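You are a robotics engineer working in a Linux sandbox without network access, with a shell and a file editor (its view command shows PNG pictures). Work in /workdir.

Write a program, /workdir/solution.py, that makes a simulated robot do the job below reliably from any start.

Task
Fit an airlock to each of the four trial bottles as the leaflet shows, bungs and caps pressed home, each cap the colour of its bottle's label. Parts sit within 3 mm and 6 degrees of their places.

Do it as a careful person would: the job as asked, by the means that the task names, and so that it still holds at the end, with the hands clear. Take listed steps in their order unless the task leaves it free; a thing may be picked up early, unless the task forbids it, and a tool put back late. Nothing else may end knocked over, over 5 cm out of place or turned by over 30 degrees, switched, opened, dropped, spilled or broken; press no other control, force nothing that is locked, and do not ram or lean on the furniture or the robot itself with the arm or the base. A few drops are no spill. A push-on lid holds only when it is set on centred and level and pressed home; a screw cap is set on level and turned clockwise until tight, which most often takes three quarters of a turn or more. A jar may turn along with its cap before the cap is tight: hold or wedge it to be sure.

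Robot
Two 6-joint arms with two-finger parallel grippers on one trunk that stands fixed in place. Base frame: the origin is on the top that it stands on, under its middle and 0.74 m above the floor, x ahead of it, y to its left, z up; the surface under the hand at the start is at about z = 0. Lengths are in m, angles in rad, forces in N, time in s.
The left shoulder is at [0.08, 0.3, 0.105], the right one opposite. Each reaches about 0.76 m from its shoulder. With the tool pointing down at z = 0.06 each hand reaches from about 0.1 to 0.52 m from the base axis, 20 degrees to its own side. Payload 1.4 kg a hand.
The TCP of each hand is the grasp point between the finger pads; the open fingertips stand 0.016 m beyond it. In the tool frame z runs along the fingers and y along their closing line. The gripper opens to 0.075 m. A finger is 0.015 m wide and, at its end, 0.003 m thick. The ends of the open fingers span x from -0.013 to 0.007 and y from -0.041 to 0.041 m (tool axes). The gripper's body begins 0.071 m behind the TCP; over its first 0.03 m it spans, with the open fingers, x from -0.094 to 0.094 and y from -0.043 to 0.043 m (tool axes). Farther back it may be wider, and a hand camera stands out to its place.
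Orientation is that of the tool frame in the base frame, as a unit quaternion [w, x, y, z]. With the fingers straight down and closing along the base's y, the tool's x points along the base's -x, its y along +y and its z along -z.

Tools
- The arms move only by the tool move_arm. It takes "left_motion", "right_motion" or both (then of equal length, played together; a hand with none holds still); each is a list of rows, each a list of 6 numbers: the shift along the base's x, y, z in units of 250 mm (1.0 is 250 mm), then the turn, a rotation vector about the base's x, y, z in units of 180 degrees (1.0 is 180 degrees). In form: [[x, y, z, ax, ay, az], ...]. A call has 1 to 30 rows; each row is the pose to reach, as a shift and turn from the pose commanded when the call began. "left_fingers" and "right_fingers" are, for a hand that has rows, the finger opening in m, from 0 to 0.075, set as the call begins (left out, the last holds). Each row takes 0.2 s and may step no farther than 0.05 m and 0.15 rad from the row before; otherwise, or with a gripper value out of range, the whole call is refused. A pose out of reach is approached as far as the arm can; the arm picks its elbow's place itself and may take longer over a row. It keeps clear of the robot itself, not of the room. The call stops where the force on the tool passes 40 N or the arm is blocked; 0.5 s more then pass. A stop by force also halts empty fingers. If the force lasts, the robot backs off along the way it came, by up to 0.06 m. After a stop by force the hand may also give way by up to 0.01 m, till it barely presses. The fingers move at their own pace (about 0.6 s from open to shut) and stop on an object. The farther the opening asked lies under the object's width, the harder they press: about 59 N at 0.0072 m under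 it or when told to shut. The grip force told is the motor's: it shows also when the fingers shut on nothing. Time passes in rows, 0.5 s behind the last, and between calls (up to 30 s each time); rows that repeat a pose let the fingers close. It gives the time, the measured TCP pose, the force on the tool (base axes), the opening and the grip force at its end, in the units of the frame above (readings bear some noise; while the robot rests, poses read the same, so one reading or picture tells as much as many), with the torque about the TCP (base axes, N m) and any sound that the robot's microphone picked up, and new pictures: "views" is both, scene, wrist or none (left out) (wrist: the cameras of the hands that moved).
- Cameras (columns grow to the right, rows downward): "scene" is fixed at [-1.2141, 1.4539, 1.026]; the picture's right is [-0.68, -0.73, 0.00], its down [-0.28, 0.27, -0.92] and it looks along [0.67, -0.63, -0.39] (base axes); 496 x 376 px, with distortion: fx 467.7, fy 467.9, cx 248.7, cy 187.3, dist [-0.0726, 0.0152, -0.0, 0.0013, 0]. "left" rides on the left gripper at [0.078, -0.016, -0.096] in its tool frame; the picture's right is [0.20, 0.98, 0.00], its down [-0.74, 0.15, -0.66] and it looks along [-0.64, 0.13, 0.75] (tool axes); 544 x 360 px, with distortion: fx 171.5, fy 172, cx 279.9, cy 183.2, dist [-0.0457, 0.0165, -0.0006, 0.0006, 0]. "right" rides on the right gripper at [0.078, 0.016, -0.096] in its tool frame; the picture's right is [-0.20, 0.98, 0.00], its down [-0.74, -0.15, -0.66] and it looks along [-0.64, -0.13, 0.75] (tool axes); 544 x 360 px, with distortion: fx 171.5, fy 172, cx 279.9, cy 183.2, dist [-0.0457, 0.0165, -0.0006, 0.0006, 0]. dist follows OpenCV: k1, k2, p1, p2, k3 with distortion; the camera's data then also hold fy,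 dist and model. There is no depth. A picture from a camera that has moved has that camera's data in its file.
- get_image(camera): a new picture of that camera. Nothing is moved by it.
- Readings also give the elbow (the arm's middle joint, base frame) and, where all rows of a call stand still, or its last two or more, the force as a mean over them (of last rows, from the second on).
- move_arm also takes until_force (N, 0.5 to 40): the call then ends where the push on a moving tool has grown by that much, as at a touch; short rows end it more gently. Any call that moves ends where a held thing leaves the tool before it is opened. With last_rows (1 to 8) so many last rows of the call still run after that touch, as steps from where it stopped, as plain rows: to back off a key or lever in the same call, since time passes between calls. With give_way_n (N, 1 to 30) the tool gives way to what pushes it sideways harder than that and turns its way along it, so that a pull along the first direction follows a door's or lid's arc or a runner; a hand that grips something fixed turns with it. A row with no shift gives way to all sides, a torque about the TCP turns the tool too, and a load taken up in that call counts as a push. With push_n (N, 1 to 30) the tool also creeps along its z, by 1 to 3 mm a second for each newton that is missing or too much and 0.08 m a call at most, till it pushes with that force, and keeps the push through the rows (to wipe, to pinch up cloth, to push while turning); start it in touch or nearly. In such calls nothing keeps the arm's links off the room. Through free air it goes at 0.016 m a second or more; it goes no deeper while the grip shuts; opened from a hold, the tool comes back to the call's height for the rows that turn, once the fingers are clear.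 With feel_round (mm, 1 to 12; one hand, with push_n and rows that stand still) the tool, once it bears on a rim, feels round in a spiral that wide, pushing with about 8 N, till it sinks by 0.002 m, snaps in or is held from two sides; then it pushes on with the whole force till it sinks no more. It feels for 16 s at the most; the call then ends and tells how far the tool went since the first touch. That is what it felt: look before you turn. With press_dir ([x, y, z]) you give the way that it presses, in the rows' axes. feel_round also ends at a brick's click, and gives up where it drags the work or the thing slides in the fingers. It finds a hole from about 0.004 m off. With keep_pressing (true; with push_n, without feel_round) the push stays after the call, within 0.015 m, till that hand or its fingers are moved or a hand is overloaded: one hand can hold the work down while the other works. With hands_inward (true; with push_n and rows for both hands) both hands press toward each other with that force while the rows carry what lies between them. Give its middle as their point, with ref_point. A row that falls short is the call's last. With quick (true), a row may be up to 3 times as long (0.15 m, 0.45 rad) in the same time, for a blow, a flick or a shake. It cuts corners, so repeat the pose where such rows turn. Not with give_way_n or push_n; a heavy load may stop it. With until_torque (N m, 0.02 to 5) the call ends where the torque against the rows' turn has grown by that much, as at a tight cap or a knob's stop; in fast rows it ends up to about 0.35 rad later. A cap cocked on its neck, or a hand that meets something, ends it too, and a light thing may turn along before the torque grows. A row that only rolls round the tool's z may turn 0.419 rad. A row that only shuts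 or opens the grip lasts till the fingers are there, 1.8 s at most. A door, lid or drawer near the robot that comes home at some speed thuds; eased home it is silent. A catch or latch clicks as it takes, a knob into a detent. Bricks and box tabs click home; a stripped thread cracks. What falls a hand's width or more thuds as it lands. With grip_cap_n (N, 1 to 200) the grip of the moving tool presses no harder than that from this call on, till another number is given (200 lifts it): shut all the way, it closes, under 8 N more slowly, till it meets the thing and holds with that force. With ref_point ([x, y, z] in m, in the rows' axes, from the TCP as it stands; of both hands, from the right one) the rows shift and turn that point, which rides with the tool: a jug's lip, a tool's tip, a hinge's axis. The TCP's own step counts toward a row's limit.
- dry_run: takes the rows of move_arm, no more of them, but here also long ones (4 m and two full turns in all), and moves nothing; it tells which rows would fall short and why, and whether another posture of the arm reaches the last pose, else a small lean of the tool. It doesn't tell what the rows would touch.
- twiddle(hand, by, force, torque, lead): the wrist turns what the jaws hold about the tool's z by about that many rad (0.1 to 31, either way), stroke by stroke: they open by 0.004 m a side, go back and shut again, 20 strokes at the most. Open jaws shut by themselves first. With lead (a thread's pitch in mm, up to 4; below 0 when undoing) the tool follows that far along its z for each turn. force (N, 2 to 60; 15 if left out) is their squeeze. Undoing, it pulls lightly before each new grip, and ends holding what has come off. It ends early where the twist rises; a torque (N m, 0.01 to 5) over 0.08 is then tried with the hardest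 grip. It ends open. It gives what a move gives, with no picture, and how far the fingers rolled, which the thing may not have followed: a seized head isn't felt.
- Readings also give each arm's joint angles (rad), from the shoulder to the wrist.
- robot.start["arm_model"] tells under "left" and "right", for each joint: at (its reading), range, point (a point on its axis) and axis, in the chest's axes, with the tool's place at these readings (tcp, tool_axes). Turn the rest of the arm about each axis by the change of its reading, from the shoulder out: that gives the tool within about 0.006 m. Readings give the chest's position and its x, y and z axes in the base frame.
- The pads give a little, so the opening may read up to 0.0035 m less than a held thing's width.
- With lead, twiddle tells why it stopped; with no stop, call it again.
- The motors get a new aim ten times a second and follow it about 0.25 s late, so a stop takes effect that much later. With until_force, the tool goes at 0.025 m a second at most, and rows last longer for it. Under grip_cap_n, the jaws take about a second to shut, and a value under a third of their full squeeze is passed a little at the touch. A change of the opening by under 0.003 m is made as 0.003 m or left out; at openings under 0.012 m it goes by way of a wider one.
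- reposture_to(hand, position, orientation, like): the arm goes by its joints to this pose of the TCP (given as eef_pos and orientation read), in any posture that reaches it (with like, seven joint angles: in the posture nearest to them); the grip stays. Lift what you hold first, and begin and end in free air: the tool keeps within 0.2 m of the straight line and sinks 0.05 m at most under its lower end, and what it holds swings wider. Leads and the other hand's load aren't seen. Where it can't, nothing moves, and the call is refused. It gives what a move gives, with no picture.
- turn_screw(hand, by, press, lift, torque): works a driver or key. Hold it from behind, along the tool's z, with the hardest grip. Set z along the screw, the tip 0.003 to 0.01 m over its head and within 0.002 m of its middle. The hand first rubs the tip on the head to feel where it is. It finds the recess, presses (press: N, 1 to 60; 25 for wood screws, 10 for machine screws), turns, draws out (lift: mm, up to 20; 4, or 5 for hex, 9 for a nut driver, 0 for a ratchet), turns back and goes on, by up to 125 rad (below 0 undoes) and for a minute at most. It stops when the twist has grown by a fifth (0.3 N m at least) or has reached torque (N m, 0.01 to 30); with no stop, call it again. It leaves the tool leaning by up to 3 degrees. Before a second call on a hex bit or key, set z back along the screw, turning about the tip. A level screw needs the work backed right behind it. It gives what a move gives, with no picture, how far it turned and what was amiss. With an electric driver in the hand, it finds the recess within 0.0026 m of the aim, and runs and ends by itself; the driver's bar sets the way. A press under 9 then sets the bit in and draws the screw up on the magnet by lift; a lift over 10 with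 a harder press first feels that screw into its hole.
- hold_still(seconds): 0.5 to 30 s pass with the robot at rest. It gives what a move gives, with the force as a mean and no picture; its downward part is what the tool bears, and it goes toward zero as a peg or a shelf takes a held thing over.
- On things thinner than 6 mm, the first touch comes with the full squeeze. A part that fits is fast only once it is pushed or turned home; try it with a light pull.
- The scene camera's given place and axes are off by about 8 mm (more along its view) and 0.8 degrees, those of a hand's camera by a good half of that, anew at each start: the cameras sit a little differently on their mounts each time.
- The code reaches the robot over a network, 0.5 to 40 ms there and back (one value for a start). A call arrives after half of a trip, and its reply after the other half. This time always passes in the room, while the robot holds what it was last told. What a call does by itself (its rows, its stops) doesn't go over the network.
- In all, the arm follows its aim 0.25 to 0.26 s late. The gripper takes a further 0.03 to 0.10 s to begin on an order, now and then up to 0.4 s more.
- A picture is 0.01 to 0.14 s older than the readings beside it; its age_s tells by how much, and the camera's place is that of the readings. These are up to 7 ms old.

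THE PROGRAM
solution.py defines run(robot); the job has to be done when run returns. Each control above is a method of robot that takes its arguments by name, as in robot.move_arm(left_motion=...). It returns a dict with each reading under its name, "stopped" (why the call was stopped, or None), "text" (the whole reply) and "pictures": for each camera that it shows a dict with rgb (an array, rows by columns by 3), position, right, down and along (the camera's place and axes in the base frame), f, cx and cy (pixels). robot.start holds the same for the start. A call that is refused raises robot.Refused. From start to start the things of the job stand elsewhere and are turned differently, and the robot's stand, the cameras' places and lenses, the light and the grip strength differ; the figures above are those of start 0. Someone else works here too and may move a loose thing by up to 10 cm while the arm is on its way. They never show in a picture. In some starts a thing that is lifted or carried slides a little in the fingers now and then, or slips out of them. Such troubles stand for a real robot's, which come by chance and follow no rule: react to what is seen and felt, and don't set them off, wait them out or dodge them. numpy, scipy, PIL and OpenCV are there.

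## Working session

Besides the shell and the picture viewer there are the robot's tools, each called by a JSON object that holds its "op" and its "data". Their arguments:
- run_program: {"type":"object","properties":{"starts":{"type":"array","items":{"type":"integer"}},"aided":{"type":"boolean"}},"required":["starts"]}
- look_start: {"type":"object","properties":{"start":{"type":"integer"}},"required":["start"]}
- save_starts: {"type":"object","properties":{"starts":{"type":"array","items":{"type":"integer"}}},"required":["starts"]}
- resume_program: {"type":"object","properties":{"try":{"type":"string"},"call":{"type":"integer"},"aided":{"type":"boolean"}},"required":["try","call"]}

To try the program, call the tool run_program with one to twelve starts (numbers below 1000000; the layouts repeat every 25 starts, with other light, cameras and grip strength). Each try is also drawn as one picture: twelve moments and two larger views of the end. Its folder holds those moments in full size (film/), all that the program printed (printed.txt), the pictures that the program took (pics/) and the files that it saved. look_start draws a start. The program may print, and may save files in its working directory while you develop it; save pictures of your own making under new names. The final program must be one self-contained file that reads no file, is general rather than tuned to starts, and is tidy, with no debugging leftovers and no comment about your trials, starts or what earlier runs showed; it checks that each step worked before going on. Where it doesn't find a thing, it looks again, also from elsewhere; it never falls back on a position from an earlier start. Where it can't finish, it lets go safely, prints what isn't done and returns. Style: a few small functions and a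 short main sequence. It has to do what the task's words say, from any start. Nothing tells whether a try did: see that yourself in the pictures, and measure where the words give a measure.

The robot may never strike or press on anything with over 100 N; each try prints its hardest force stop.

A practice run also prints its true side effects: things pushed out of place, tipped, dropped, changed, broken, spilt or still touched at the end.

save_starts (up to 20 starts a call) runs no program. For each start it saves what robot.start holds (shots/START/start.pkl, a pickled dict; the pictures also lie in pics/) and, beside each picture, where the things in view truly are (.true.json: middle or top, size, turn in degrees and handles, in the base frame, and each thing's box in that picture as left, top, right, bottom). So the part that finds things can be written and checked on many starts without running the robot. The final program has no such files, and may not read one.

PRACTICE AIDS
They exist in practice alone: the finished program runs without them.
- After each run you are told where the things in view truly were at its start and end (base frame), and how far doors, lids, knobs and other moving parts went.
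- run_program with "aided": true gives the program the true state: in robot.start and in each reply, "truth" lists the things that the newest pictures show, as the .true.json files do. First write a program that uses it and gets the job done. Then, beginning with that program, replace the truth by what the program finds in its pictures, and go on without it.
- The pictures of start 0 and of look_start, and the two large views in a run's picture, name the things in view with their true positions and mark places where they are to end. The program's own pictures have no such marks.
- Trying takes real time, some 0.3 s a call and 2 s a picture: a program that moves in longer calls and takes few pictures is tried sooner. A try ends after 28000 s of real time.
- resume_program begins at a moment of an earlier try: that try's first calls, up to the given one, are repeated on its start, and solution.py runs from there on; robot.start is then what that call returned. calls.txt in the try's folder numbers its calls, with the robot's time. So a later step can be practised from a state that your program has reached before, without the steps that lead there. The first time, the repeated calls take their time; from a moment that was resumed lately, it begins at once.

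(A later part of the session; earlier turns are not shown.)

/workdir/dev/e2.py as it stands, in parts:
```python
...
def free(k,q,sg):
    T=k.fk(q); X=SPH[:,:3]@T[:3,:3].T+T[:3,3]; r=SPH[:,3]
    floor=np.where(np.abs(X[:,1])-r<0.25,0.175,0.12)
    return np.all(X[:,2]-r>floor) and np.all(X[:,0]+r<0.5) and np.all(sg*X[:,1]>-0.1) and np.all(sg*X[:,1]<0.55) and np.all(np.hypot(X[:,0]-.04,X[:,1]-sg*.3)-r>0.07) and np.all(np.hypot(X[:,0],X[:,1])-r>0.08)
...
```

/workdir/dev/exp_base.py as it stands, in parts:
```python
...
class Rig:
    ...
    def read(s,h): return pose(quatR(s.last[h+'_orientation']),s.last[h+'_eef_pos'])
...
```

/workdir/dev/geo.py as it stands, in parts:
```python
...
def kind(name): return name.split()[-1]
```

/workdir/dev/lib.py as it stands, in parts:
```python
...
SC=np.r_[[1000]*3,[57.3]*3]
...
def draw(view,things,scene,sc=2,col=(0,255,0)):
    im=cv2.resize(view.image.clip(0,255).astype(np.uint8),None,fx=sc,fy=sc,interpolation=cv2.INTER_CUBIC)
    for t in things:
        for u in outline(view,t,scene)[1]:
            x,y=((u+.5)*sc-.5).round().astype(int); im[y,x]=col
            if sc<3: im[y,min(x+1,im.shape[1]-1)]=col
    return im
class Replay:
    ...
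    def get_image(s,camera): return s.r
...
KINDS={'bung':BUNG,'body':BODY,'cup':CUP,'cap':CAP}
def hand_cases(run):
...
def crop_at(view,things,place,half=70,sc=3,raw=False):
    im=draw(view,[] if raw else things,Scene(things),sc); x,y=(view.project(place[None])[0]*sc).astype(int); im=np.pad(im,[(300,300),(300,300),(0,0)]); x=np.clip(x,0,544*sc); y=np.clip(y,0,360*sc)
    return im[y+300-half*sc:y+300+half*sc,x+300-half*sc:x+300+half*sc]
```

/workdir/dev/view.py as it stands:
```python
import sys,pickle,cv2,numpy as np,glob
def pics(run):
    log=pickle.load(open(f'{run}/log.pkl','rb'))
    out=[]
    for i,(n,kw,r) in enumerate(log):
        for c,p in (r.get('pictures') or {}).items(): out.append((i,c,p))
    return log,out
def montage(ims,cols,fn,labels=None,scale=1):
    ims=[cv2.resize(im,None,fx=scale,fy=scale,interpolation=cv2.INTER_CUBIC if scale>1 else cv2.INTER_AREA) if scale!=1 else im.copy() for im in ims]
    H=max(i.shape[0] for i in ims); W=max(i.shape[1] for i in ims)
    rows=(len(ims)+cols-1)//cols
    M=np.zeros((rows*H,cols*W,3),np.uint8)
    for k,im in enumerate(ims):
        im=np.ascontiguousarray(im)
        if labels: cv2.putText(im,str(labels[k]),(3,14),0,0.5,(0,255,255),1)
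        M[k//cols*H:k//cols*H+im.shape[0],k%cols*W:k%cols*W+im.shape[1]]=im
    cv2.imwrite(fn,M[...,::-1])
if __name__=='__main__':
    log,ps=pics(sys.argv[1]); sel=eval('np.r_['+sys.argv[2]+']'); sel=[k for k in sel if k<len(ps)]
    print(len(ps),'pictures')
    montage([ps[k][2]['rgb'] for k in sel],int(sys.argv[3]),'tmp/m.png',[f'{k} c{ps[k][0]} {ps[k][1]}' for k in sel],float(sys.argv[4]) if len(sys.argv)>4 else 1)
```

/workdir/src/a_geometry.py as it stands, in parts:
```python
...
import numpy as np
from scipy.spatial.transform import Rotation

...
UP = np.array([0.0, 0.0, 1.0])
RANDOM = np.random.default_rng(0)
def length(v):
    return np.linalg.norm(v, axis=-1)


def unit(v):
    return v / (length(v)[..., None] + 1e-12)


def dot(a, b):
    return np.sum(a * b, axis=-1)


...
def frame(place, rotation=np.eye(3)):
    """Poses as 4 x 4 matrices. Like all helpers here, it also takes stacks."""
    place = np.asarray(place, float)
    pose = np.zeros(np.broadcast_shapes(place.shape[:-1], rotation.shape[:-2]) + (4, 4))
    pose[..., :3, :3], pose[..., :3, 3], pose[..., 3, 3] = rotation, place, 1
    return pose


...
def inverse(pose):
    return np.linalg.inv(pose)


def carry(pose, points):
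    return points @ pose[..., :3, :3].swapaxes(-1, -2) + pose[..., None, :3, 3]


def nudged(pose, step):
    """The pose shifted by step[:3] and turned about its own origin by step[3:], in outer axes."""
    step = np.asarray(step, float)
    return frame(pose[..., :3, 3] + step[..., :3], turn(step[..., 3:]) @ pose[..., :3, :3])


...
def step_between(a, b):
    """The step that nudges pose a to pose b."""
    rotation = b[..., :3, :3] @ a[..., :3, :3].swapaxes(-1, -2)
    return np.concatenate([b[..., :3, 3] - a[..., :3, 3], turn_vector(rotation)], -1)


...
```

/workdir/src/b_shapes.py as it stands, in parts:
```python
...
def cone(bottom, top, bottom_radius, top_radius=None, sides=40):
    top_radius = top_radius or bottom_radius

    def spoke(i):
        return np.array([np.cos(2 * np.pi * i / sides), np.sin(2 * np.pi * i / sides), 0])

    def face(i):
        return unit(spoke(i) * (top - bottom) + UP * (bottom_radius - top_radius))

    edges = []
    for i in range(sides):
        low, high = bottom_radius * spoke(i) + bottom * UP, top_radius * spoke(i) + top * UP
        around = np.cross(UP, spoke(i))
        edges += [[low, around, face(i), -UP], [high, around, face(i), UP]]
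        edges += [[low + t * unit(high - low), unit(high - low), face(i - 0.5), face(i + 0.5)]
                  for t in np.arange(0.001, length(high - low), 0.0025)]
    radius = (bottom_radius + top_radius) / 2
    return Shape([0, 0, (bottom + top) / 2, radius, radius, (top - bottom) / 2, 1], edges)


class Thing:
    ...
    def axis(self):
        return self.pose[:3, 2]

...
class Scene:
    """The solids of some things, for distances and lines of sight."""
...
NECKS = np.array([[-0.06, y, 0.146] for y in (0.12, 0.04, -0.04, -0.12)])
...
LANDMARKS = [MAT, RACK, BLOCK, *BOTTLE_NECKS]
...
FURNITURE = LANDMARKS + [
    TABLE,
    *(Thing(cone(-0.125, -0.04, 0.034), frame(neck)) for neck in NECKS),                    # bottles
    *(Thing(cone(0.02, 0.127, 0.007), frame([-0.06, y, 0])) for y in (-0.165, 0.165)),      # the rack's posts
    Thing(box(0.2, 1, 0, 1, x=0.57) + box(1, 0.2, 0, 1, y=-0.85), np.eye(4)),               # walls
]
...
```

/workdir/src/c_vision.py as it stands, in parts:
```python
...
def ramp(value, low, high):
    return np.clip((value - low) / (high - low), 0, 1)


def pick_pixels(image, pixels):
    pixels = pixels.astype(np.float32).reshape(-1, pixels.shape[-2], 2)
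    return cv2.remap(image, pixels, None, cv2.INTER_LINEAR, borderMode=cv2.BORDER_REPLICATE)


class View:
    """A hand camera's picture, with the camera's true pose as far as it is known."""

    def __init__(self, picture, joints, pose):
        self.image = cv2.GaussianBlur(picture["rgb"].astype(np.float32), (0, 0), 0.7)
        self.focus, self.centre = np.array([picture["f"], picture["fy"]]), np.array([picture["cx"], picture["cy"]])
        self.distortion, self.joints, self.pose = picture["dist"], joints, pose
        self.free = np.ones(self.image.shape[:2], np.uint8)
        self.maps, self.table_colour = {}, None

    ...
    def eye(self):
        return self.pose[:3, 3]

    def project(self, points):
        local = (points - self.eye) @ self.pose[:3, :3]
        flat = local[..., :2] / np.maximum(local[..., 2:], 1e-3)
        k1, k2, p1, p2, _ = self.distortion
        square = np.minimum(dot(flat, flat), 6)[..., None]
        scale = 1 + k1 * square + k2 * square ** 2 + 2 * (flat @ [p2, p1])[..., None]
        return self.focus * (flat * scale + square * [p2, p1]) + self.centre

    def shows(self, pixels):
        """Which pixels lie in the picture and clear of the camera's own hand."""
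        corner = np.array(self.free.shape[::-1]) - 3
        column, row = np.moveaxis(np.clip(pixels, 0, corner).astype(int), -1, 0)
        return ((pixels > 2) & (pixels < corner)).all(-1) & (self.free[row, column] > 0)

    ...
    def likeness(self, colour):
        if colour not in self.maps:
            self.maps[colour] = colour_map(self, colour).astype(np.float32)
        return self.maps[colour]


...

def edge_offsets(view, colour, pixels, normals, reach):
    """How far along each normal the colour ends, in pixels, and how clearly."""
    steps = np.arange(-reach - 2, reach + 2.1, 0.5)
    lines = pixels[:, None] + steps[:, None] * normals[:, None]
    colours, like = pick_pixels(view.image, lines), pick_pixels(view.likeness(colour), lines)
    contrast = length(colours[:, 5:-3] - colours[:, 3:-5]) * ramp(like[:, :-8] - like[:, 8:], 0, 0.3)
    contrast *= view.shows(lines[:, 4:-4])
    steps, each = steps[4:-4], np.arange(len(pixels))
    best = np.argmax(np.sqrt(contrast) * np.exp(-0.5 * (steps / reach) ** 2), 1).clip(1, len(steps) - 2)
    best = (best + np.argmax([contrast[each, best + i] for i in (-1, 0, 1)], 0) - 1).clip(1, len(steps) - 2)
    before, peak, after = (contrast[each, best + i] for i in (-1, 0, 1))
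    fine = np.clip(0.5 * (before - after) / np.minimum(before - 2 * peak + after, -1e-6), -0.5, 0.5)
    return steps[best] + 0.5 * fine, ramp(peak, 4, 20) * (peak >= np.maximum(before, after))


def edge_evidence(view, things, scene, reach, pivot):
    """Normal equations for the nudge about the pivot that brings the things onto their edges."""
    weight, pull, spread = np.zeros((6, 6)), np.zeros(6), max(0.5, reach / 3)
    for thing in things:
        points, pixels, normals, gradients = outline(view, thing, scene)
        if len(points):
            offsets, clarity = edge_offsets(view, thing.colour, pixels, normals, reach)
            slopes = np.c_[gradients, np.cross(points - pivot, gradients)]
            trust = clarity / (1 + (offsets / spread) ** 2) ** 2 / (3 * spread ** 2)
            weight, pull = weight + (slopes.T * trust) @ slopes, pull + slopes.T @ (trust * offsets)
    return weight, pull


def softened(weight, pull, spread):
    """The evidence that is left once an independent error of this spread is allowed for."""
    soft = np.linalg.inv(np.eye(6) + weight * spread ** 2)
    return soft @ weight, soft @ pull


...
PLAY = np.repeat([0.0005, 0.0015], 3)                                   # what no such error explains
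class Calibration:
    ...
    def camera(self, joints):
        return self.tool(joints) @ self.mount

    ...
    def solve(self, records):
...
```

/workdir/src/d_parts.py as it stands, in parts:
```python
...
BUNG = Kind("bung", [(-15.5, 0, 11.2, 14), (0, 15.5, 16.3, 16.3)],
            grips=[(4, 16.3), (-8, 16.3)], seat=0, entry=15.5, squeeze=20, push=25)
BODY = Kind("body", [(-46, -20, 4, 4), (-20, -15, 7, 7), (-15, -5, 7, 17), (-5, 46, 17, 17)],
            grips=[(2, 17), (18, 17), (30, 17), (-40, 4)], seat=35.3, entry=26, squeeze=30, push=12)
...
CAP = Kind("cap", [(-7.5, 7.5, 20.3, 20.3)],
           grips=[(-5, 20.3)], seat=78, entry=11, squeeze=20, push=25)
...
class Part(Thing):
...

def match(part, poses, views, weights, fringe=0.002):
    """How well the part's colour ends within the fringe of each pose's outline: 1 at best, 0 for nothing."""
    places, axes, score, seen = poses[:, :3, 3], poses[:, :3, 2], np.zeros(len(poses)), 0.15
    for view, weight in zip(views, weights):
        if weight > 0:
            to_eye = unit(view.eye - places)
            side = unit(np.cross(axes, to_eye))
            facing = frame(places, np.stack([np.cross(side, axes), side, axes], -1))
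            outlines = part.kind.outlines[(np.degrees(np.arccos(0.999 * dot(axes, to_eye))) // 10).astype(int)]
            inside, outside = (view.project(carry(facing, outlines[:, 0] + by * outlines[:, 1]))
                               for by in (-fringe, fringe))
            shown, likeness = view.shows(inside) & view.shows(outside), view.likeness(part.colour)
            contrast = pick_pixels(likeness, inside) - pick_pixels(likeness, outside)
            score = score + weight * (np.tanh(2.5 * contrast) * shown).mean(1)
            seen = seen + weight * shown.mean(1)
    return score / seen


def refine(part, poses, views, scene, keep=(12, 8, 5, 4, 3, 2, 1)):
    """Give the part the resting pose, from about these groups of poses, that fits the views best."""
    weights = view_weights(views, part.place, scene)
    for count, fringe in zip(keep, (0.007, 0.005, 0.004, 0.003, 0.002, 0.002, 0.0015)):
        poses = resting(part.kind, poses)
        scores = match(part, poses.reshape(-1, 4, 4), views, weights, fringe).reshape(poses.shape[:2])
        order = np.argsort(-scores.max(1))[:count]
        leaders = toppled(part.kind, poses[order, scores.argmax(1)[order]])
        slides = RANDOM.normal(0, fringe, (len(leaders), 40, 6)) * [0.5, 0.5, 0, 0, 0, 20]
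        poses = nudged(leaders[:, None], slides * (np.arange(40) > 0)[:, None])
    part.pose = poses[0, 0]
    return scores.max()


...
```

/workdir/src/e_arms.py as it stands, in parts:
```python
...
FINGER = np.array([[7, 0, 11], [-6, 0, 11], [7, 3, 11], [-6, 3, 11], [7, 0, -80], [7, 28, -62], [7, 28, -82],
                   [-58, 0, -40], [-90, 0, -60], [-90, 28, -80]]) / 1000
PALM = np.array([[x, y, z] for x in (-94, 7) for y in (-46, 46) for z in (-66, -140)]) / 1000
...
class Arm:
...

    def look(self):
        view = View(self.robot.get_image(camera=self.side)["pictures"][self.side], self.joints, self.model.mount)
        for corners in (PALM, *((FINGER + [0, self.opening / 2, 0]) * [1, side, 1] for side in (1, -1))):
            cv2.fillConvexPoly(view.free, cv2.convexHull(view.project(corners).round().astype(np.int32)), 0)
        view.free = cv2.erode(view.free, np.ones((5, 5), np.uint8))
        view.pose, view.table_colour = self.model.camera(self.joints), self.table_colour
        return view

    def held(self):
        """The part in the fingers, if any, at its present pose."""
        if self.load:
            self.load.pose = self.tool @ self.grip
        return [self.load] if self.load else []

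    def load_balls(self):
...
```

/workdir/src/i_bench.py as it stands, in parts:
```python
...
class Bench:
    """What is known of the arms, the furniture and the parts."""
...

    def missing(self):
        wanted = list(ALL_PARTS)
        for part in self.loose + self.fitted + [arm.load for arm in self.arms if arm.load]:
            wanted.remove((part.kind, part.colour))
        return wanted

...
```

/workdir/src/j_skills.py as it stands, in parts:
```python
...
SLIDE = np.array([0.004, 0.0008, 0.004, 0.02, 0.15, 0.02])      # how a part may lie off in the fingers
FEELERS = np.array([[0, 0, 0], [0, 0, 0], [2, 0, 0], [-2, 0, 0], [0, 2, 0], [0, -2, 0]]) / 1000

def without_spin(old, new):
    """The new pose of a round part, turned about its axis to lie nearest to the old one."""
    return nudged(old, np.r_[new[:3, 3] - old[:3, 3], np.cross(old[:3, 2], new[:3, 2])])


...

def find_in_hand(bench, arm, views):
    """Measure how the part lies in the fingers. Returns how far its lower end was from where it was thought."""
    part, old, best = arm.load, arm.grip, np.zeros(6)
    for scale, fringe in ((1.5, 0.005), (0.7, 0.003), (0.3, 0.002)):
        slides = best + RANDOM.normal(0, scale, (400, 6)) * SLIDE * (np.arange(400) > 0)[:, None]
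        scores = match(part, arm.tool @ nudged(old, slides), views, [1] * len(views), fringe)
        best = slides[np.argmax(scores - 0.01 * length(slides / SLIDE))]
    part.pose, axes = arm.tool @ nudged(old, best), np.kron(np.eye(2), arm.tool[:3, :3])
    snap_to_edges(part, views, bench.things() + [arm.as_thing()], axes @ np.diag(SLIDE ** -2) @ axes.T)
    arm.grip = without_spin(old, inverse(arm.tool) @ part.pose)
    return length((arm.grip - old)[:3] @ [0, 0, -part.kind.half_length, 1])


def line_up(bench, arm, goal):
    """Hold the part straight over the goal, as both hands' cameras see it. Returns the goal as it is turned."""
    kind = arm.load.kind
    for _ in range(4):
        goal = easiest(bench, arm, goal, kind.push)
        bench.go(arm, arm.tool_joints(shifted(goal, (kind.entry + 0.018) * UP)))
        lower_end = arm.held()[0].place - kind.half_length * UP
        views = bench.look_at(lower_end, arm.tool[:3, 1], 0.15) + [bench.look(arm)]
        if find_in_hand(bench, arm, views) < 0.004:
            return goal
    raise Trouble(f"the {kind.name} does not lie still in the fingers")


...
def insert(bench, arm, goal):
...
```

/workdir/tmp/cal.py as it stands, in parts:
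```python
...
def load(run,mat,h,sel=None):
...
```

View /workdir/tmp/m.png

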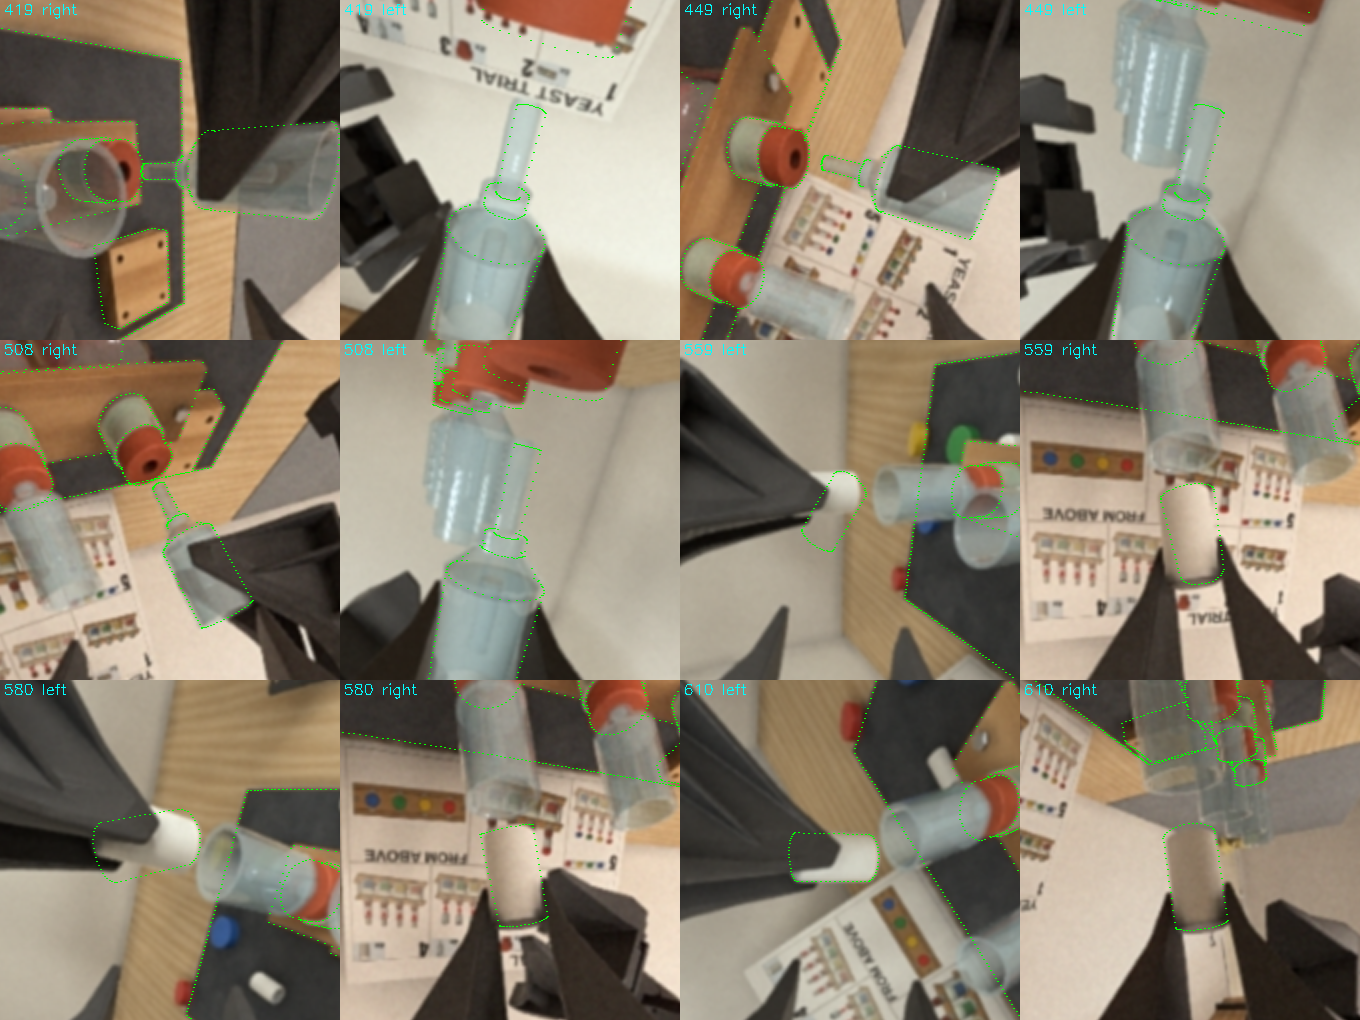

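```bash
cd /workdir; python3 - <<'P'
p='/workdir/src/e_arms.py'; s=open(p).read()
a=s.index('    def look(self):'); b=s.index('    def held(self):')
s=s[:a]+'''    def look(self):
        picture = self.robot.get_image(camera=self.side)["pictures"][self.side]
        view = View(picture, self.joints, self.model.camera(self.joints), self.table_colour)
        self.blank_out(view)
        return view

    def blank_out(self, view):
        """Mark what this hand covers in a view."""
        for corners in (PALM, *((FINGER + [0, self.opening / 2, 0]) * [1, side, 1] for side in (1, -1))):
            hull = cv2.convexHull(view.project(carry(self.tool, corners)).round().astype(np.int32))
            cv2.fillConvexPoly(view.free, hull, 0)
            cv2.polylines(view.free, [hull], True, 0, 4)

'''+s[b:]
open(p,'w').write(s)
p='/workdir/src/c_vision.py'; s=open(p).read()
s=s.replace('def __init__(self, picture, joints, pose):','def __init__(self, picture, joints, pose, table=None):').replace('self.maps, self.table_colour = {}, None','self.maps, self.table_colour = {}, table')
open(p,'w').write(s)
p='/workdir/src/j_skills.py'; s=open(p).read()
a=s.index('def find_in_hand'); b=s.index('def line_up')
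s=s[:a]+'''def rough_grip(arm, views):
    """The grip that fits the views best, should the part have slid or swivelled between the fingers."""
    slides = np.mgrid[-2:2.1:0.33, 0:1, -2:2.1:0.33, 0:1, -3:3.1:0.3, 0:1].reshape(6, -1).T
    grips = nudged(arm.grip, slides * SLIDE)
    scores = edge_match(arm.load, arm.tool @ grips, views)
    return grips[np.argmax(scores - 0.025 * length(slides))]


def find_in_hand(bench, arm, views):
    """Measure the grip, together with how far each camera strays from where it is thought to be.

    The first view is the holding hand's. Returns the motion from where that hand is thought to be to where it is.
    """
    part, axes, pick = arm.load, np.kron(np.eye(2), arm.tool[:3, :3]), np.eye(len(views) + 1)
    views[0].pose = arm.tool @ arm.model.mount
    part.pose = arm.tool @ rough_grip(arm, views)
    poses, pivot, state = np.array([each.pose for each in [part] + views]), frame(part.place), np.zeros((len(pick), 6))
    trust = block_diag(axes @ np.diag(SLIDE ** -2) @ axes.T, *[np.diag(STRAY ** -2)] * len(views))
    for reach in (6, 4, 3, 2, 2):
        scene, weight, pull = Scene(bench.things() + [part]), trust, -trust @ state.ravel()
        for view, own in zip(views, pick[1:]):
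            for things, mix in ((bench.landmarks(), -own), ([part], pick[0] + pick[1] - own)):
                more = softened(*edge_evidence(view, things, scene, reach, pivot[:3, 3]), PLAY / 2)
                weight, pull = weight + np.kron(np.outer(mix, mix), more[0]), pull + np.kron(mix, more[1])
        state += np.linalg.solve(weight, pull).reshape(-1, 6)
        slid, *strays = nudged(pivot, state) @ inverse(pivot)
        for each, pose in zip([part] + views, [strays[0] @ slid] + strays @ poses):
            each.pose = pose
    arm.grip = without_spin(arm.grip, inverse(arm.tool) @ slid @ poses[0])
    return strays[0]


'''.replace("[strays[0] @ slid] + strays @ poses","([strays[0] @ slid] + strays) @ poses")+s[b:]
s=s.replace("FEELERS =","STRAY = np.repeat([0.0015, 0.008], 3)                           # how a hand may be off in an odd posture\nFEELERS =")
open(p,'w').write(s)
p='/workdir/src/a_geometry.py'; s=open(p).read()
s=s.replace('from scipy.spatial','from scipy.linalg import block_diag\nfrom scipy.spatial'); open(p,'w').write(s)
p='/workdir/src/i_bench.py'; s=open(p).read()
s=s.replace('''    def missing(self):''','''    def landmarks(self):
        return LANDMARKS + [part for part in self.fitted if part.kind is BUNG]

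    def missing(self):'''); open(p,'w').write(s)
p='/workdir/src/d_parts.py'; s=open(p).read()
a=s.index('def match('); b=s.index('def refine(')
s=s[:a]+'''def borders(kind, poses, view, fringe):
    """Pixels just inside and just outside the outline of each pose, and which of them the view shows."""
    places, axes = poses[:, :3, 3], poses[:, :3, 2]
    to_eye = unit(view.eye - places)
    side = unit(np.cross(axes, to_eye))
    facing = frame(places, np.stack([np.cross(side, axes), side, axes], -1))
    outlines = kind.outlines[(np.degrees(np.arccos(0.999 * dot(axes, to_eye))) // 10).astype(int)]
    inside, outside = (view.project(carry(facing, outlines[:, 0] + by * outlines[:, 1])) for by in (-fringe, fringe))
    return inside, outside, view.shows(inside) & view.shows(outside)


def match(part, poses, views, weights, fringe=0.002):
    """How well the part's colour ends within the fringe of each pose's outline: 1 at best, 0 for nothing."""
    score, seen = np.zeros(len(poses)), 0.15
    for view, weight in zip(views, weights):
        if weight > 0:
            inside, outside, shown = borders(part.kind, poses, view, fringe)
            contrast = pick_pixels(view.likeness(part.colour), inside) - pick_pixels(view.likeness(part.colour), outside)
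            score = score + weight * (np.tanh(2.5 * contrast) * shown).mean(1)
            seen = seen + weight * shown.mean(1)
    return score / seen


def edge_match(part, poses, views):
    """How much of each pose's outline runs along edges, whatever lies behind the part."""
    score = 0
    for view in views:
        inside, outside, shown = borders(part.kind, poses, view, 0.0012)
        middle, along = (inside + outside) / 2, (outside - inside) @ [[0, 0.5], [-0.5, 0]]
        across, lengthwise = (length(pick_pixels(view.image, a) - pick_pixels(view.image, b))
                              for a, b in ((inside, outside), (middle - along, middle + along)))
        clarity = np.tanh((across - lengthwise) / (EDGE_SCALE + lengthwise))
        clarity *= LIKE + (1 - LIKE) * pick_pixels(view.likeness(part.colour), inside)
        score = score + np.where(shown, clarity, HIDDEN).mean(1) / len(views)
    return score
EDGE_SCALE, LIKE, HIDDEN = 15, 0.5, 0.25


'''+s[b:]
open(p,'w').write(s)
P
cat > tmp/ih.py <<'P'
import os; os.environ['OMP_NUM_THREADS']=os.environ['OPENBLAS_NUM_THREADS']='1'
import sys; sys.path.insert(0,'dev')
from lib import *
import lib
class FA(Arm):
    def __init__(s,h):
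        s.T=h['tool']; s.opening=h['opening']; s.load=Part(KINDS[h['kind']],s.T@h['old'],h['colour']); s.grip=h['old'].copy()
        class M: mount=h['mount'] if 'mount' in h else inverse(s.T)@[v for v in h['views'] if v.cam==h['side']][0].pose
        s.model=M
    tool=property(lambda s:s.T)
def setup(h):
    arm=FA(h); b=Bench.__new__(Bench); b.fixtures=list(FURNITURE); b.loose=[]; b.fitted=[]
    for t in h['truth']:
        for k in (BUNG,BODY,CAP):
            for n in NECKS:
                if t['name'].endswith(k.name) and length(np.array(t['centre'])-h['origin']-n-k.seat*UP)<.003: b.fitted.append(Part(k,frame(n+k.seat*UP),k.name))
    if 'fitted' in h: b.fitted=[Part(KINDS[k],p,k) for k,p in h['fitted']]
    V=sorted(h['views'],key=lambda v:v.cam!=h['side'])
    for v in V:
        if not hasattr(v,'pose0'):
            v.pose0=v.pose; arm.blank_out(v)
            if v.cam!=h['side']:
                o=FA(h); o.T=v.pose@inverse(frame([.078,.016 if v.cam=='right' else -.016,-.096],np.array([[-.2,.98,0],[-.74,-.15,-.66],[-.64,-.13,.75]] if v.cam=='right' else [[.2,.98,0],[-.74,.15,-.66],[-.64,.13,.75]]).T)); o.opening=.045; o.blank_out(v)
        v.pose=v.pose0
    return b,arm,V
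def err(h,part):
    return (part.place+h['origin']-h['true']['centre'])*1000,np.degrees(np.arccos(part.axis[2].clip(-1,1)))
if __name__=='__main__':
  for run in sys.argv[1].split(','):
    for h in hand_cases(glob.glob(f'runs/{run}*')[0]):
        if len(h['views'])<2 or not h['true'] or h['kind'] not in sys.argv[2]: continue
        b,arm,V=setup(h); t=time.time(); st=find_in_hand(b,arm,V); e,tl=err(h,arm.load); P0=arm.load.pose; g=arm.grip; tip=lambda P:carry(P,-arm.load.kind.half_length*UP[None])[0]
        s=''
        for k in range(3):
            b,arm,V=setup(h); arm.grip=nudged(g,RANDOM.uniform(-1,1,6)*[.006,0,.006,0,.3,0]); find_in_hand(b,arm,V); s+=f' {length(tip(arm.load.pose)-tip(P0))*1000:.1f}'
        print(h['n'],h['kind'],'err',e.round(1),f"tilt {tl:.1f}/{h['true']['tilt']}",'stray',((carry(st,P0[None,:3,3])[0]-P0[:3,3])*1000).round(1),'grip',(step_between(h['old'],g)*SC)[[0,1,2,4]].round(1),'rep',s)
P
python3 tmp/ih.py 019 bung,body,cup
```

```text
68 bung err [-0.1 -0.3 -0. ] tilt 0.6/1 stray [-0.1 -0.1  0. ] grip [-3.8  0.3  1.3 -0.7] rep  0.2 0.2 0.2
70 bung err [ 0.1 -0.3 -0.1] tilt 0.9/1 stray [-0.1  0.   0.1] grip [-0.1 -0.1 -0.5 -0.3] rep  0.0 0.0 0.1
96 bung err [-0.2 -0.3  0.6] tilt 0.5/0 stray [-0.1 -0.  -0.1] grip [-3.   0.3 -0.1  0.1] rep  0.3 0.4 0.3
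122 bung err [0.1 0.2 0.3] tilt 3.5/0 stray [1.3 0.9 0. ] grip [-3.   0.3  0.1 -3.6] rep  0.5 1.1 1.0
128 bung err [0.5 0.8 0.6] tilt 1.1/0 stray [-0.4 -0.3  0.2] grip [ 1.7 -0.2  1.1  0.7] rep  0.1 0.1 0.1
173 bung err [1.3 0.5 0.2] tilt 16.3/15 stray [-0.4 -0.8 -0.7] grip [ 2.2  0.5 -2.8 16.6] rep  0.3 0.6 0.6
178 bung err [ 1.  -0.1  0.7] tilt 2.9/7 stray [-0.1  0.5 -0.3] grip [ 1.   0.1 -2.   2.4] rep  0.1 0.1 0.2
188 bung err [1.1 0.1 0.1] tilt 1.9/5 stray [-0.3  0.3 -0.8] grip [-0.   0.4  0.7  1.4] rep  0.3 0.4 0.4
202 bung err [0.  0.3 0.8] tilt 1.6/4 stray [-0.   0.1 -0.6] grip [ 0.4  0.1 -0.6  1.8] rep  0.1 0.2 0.2
220 bung err [0.2 0.3 0.9] tilt 1.6/3 stray [-0.2  0.6 -0.7] grip [ 0.5  0.1 -0.3  0.8] rep  0.1 0.3 0.2
237 bung err [0.4 1.  1.1] tilt 1.0/2 stray [-0.3  0.4 -0.8] grip [ 0.8 -0.  -0.4  1.2] rep  0.2 0.2 0.4
251 bung err [-0.5  0.6  1.2] tilt 2.0/1 stray [-0.4  0.3 -0.9] grip [ 0.6  0.  -0.2  1.8] rep  0.1 0.1 0.1
282 bung err [0.7 1.2 1. ] tilt 0.2/0 stray [-0.4  0.7  0.5] grip [-2.4  0.2 -0.2  0.1] rep  0.2 0.2 0.2
309 body err [0.2 1.1 0.4] tilt 2.1/0 stray [ 0.3 -0.1  0.5] grip [ 3.7  0.3 -4.6 -2.1] rep  0.2 0.1 0.1
313 body err [-0.1  0.1  0.8] tilt 2.1/0 stray [ 1.4 -0.7 -0.2] grip [ 1.3  0.3 -0.9 -2. ] rep  0.3 0.3 0.5
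325 body err [0.1 0.8 0.6] tilt 1.5/1 stray [-0.3 -0.5  0.9] grip [ 1.8 -0.6 -0.3 -0.9] rep  0.3 0.2 0.3
357 body err [ 0.4 -0.6  0.8] tilt 0.9/1 stray [ 1.6  0.5 -0. ] grip [ 2.1 -0.  -1.6 -0. ] rep  0.1 0.1 0.1
362 body err [-0.5 -0.9  1.4] tilt 1.1/3 stray [1.5 0.1 0.2] grip [-1.  -0.5 -2.1 -1.2] rep  1.1 1.1 1.1
391 body err [-2.  -0.9  0.3] tilt 2.2/1 stray [ 0.6 -0.2  0.9] grip [ 1.3 -0.1  0.2 -2. ] rep  0.7 0.7 0.6
415 body err [-1.8 -0.3 -1.1] tilt 1.9/0 stray [-0.4  0.7  0.7] grip [-0.5  0.2 -1.1 -2.3] rep  1.1 1.3 1.4
419 body err [-0.7 -0.9  1.1] tilt 1.6/1 stray [0.1 0.5 0.4] grip [ 1.8 -0.1  0.  -1.5] rep  0.4 0.5 0.4
427 body err [-0.4 -0.4  0.3] tilt 5.4/3 stray [0.  0.7 0.6] grip [ 1.9 -0.  -0.6 -5.5] rep  1.9 2.1 2.2
436 body err [-0.4 -0.9  0.8] tilt 2.0/3 stray [0.3 0.7 0.6] grip [ 1.3 -0.  -1.  -1.6] rep  0.6 0.6 0.5
449 body err [0.9 1.5 0.6] tilt 0.6/2 stray [-0.6 -0.8  1.1] grip [ 2.4  0.3 -1.   1.1] rep  0.3 0.4 0.4
456 body err [0.9 0.9 0.2] tilt 1.2/2 stray [-0.4 -0.5  0.2] grip [ 0.5  0.3  0.  -0.5] rep  1.1 1.2 1.0
467 body err [-0.6 -1.4  1.3] tilt 2.9/2 stray [-0.1  0.5  1.1] grip [ 1.3 -0.1  0.9 -2.6] rep  0.7 3.2 1.0
499 body err [-0.4  1.2 -0. ] tilt 2.3/2 stray [-0.1 -0.7  1.5] grip [ 0.2  0.3 -0.2 -2.4] rep  0.4 0.4 0.4
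508 body err [ 0.4  1.6 -0.1] tilt 0.5/1 stray [-0.3 -0.8  0.6] grip [ 0.9 -0.3  0.2  0.3] rep  0.5 0.4 0.4
518 body err [-0.1  1.   0.7] tilt 1.0/2 stray [-0.2 -1.   1.3] grip [ 1.4 -0.2 -0.7  0.9] rep  0.1 0.3 0.1
527 body err [0.1 1.2 0.1] tilt 0.7/2 stray [-0.4 -1.   1. ] grip [ 1.4 -0.1  0.7  0.3] rep  0.5 0.5 0.5
535 body err [1.  1.7 0. ] tilt 0.4/1 stray [-0.3 -0.9  1. ] grip [ 1.5 -0.2 -0.9  0.1] rep  0.4 0.3 0.4
559 cup err [-0.8  0.1  1.1] tilt 2.0/0 stray [-0.4 -1.  -0.4] grip [ 1.  -0.2 -4.6 -1.8] rep  0.2 0.3 0.4
580 cup err [-1.1 -2.5 -2. ] tilt 0.6/1 stray [-0.3 -0.8  0.1] grip [ 3.6 -0.7 -1.  -0.3] rep  0.7 0.7 1.3
584 cup err [0.4 1.4 1.5] tilt 23.7/24 stray [ 0.5 -1.   0.4] grip [ -0.5  -0.   -2.9 -23.2] rep  0.8 0.9 0.9
604 cup err [-0.9 -1.7 -2.6] tilt 1.6/0 stray [-0.2 -0.9  0. ] grip [ 3.  -0.6 -0.7 -1.3] rep  0.4 0.7 0.2
610 cup err [-0.8  0.5  0.8] tilt 18.2/18 stray [-0.9 -0.2 -0.3] grip [  0.5  -0.5  -2.4 -17.6] rep  0.7 0.8 0.8
```

```bash
cd /workdir; cat > tmp/hv.py <<'P'
import sys; sys.path.insert(0,'tmp')
from ih import *
H={h['n']:h for h in hand_cases(glob.glob(f'runs/{sys.argv[1]}*')[0])}; ims=[]; lab=[]
for n in eval(sys.argv[2]):
    h=H[n]; b,arm,V=setup(h); find_in_hand(b,arm,V); part=arm.load
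    for v in V:
        v.image=v.rgb.astype(np.float32)*(.55+.45*v.free[...,None]); d=length(v.eye-part.place); half=int(sys.argv[3])
        sc=int(sys.argv[4]); im=crop_at(v,[part]+b.fitted+LANDMARKS,part.place-part.kind.half_length*.6*UP,half,sc); ims.append(im); lab.append(f'{n} {v.cam}')
montage(ims,int(sys.argv[5]),'tmp/m.png',lab)
P
sed -i 's/\[(300,300),(300,300),(0,0)\]/[(600,600),(600,600),(0,0)]/; s/y+300-half\*sc:y+300+half\*sc,x+300-half\*sc:x+300+half\*sc/y+600-half*sc:y+600+half*sc,x+600-half*sc:x+600+half*sc/; s/if sc<3: im\[y,min(x+1,im.shape\[1\]-1)\]=col/im[y:y+1+(sc>2),x:x+2]=col/' dev/lib.py; python3 tmp/hv.py 019 '508,415,178' 60 4 3
```

```text
(no output)
```

View /workdir/tmp/m.png

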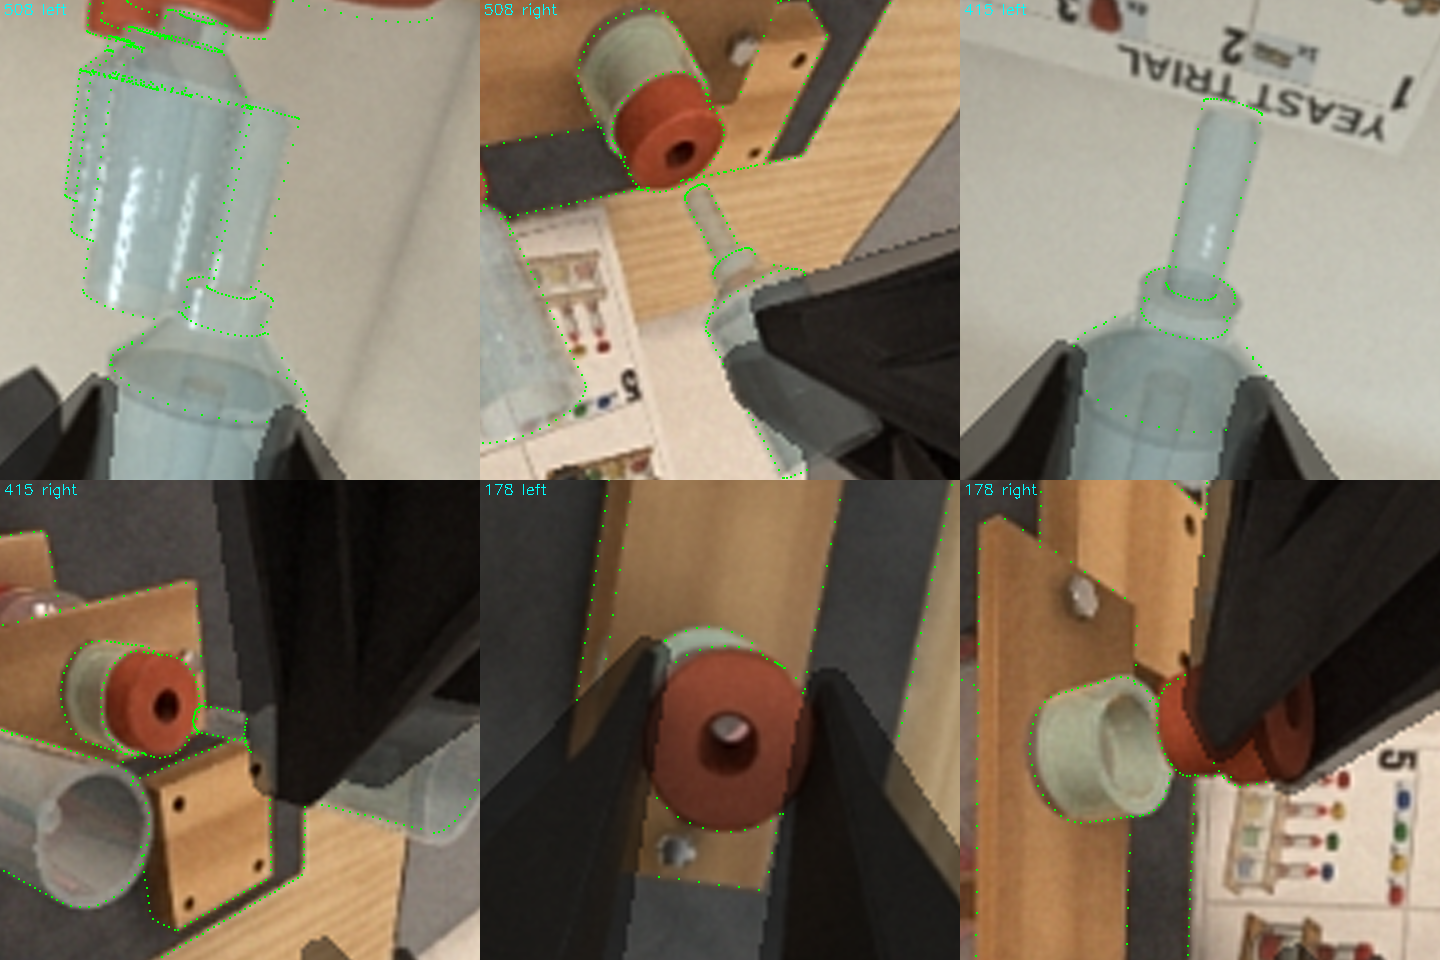

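```bash
cd /workdir; python3 - <<'P'
p='/workdir/src/c_vision.py'; s=open(p).read()
a=s.index('def edge_offsets'); b=s.index('def edge_evidence')
s=s[:a]+'''def edge_offsets(view, colour, pixels, normals, reach):
    """How far along each normal the colour ends, in pixels, and how clearly. Pale parts may show any edge."""
    steps, pale = np.arange(-reach - 2, reach + 2.1, 0.5), colour in ("body", "cup")
    lines = pixels[:, None] + steps[:, None] * normals[:, None]
    colours = sum(pick_pixels(view.image, lines + normals[:, None] @ [[0, by], [-by, 0]]) for by in (-1.2, 0, 1.2)) / 3
    like = pick_pixels(view.likeness(colour), lines)
    contrast = length(colours[:, 5:-3] - colours[:, 3:-5]) * view.shows(lines[:, 4:-4])
    contrast *= PALE * ramp(like[:, :-8] - like[:, 8:], -0.2, 0.1) if pale else ramp(like[:, :-8] - like[:, 8:], 0, 0.3)
    steps, each = steps[4:-4], np.arange(len(pixels))
    best = np.argmax(np.sqrt(contrast) * np.exp(-0.5 * (steps / reach) ** 2), 1).clip(1, len(steps) - 2)
    best = (best + np.argmax([contrast[each, best + i] for i in (-1, 0, 1)], 0) - 1).clip(1, len(steps) - 2)
    before, peak, after = (contrast[each, best + i] for i in (-1, 0, 1))
    fine = np.clip(0.5 * (before - after) / np.minimum(before - 2 * peak + after, -1e-6), -0.5, 0.5)
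    return steps[best] + 0.5 * fine, ramp(peak, 4, 20) * (peak >= np.maximum(before, after))
PALE = 2.5


'''+s[b:]
open(p,'w').write(s)
p='/workdir/src/b_shapes.py'; s=open(p).read()
s=s.replace('for t in np.arange(0.001, length(high - low), 0.0025)]','for t in np.arange(0.001, length(high - low), 0.0025 if top_radius > 0.005 else 0.001)]')
open(p,'w').write(s)
P
python3 tmp/ih.py 019 body,cup; python3 tmp/hv.py 019 '508,415,391' 60 4 3
```

```text
309 body err [0.2 1.2 0.4] tilt 1.8/0 stray [ 0.3 -0.   0.5] grip [ 3.7  0.3 -4.7 -1.9] rep  0.1 0.3 0.1
313 body err [-0.6  0.2  1.2] tilt 2.3/0 stray [ 1.5 -0.8 -0.2] grip [ 1.6  0.2 -1.7 -2. ] rep  0.4 0.3 0.3
325 body err [-0.   1.1  0.8] tilt 1.6/1 stray [-0.3 -0.5  0.9] grip [ 2.  -0.6 -0.7 -1. ] rep  0.7 8.1 0.5
357 body err [ 0.3 -0.7  0.7] tilt 1.1/1 stray [ 1.6  0.4 -0. ] grip [ 1.9  0.1 -1.7 -0.3] rep  0.1 0.2 0.1
362 body err [-0.8 -1.   1.3] tilt 0.8/3 stray [1.4 0.2 0.2] grip [-1.2 -0.4 -2.3 -0.3] rep  0.9 0.3 1.4
391 body err [-1.8 -0.4  0.5] tilt 2.3/1 stray [1.  0.1 1. ] grip [ 1.2 -0.   0.  -1.9] rep  0.5 0.8 0.5
415 body err [-1.6 -0.2 -0.1] tilt 1.7/0 stray [0.2 0.8 1.7] grip [-0.6  0.1 -1.5 -2. ] rep  0.5 4.3 6.2
419 body err [-1.1 -0.7  1. ] tilt 1.9/1 stray [0.4 0.6 1.2] grip [ 2.7 -0.1 -0.7 -1.6] rep  0.7 0.5 7.0
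427 body err [-0.7 -0.7  1.1] tilt 4.8/3 stray [0.4 0.6 1.4] grip [ 1.9 -0.2 -1.3 -4.7] rep  1.5 1.2 1.3
436 body err [-0.8 -1.1  0.4] tilt 2.6/3 stray [0.4 0.7 1. ] grip [ 2.1 -0.2 -1.4 -2.1] rep  0.4 0.6 0.5
449 body err [0.8 1.4 0.7] tilt 1.0/2 stray [-0.6 -0.7  1.1] grip [ 2.3  0.1 -0.9  1.4] rep  0.4 0.2 0.2
456 body err [0.7 0.9 0.4] tilt 0.8/2 stray [-0.5 -0.7  0.4] grip [ 0.7  0.1 -0.3 -0. ] rep  1.1 1.3 0.6
467 body err [-0.5 -1.   1. ] tilt 2.1/2 stray [0.6 0.8 1.3] grip [ 1.7 -0.1  0.2 -1.6] rep  0.8 0.9 0.9
499 body err [-0.6  0.7  0.6] tilt 2.1/2 stray [-0.1 -0.3  1. ] grip [-1.   0.   0.5 -2.1] rep  0.4 0.3 0.5
508 body err [0.4 1.7 0.6] tilt 1.2/1 stray [-0.7  0.7 -0. ] grip [-0.7 -0.3  1.4 -0.4] rep  0.1 0.2 0.3
518 body err [-0.   0.8  1.1] tilt 1.3/2 stray [-0.3 -0.6  0.6] grip [ 0.2 -0.2 -0.3  1.4] rep  0.6 0.1 0.1
527 body err [0.1 1.3 0.7] tilt 0.7/2 stray [-0.5 -0.   0.6] grip [ 0.3 -0.1  1.4  0.1] rep  0.1 0.2 0.2
535 body err [1.1 1.5 0.7] tilt 0.5/1 stray [-0.4  0.2 -0.2] grip [-0.6 -0.1  0.1  0.4] rep  0.1 0.5 0.5
559 cup err [-0.8 -0.3  1. ] tilt 1.9/0 stray [-0.3 -1.  -0.5] grip [ 1.3 -0.5 -4.8 -1.6] rep  0.2 0.3 0.5
580 cup err [-0.9 -1.5 -0.5] tilt 2.2/1 stray [-0.4 -0.7 -0. ] grip [ 2.  -0.1 -1.9 -1.8] rep  0.5 1.4 1.0
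584 cup err [0.3 1.2 1.2] tilt 24.0/24 stray [ 0.4 -0.9  0.5] grip [ -0.3  -0.4  -2.7 -23.5] rep  0.4 0.3 0.4
604 cup err [-0.7 -1.2 -2.5] tilt 2.0/0 stray [-0.1 -0.9  0.2] grip [ 2.7 -0.3 -0.5 -1.8] rep  0.3 0.9 2.1
610 cup err [-0.7  0.2  0.8] tilt 18.4/18 stray [-0.9  0.  -0.6] grip [  0.5  -0.7  -3.  -17.7] rep  1.1 1.2 1.3
```

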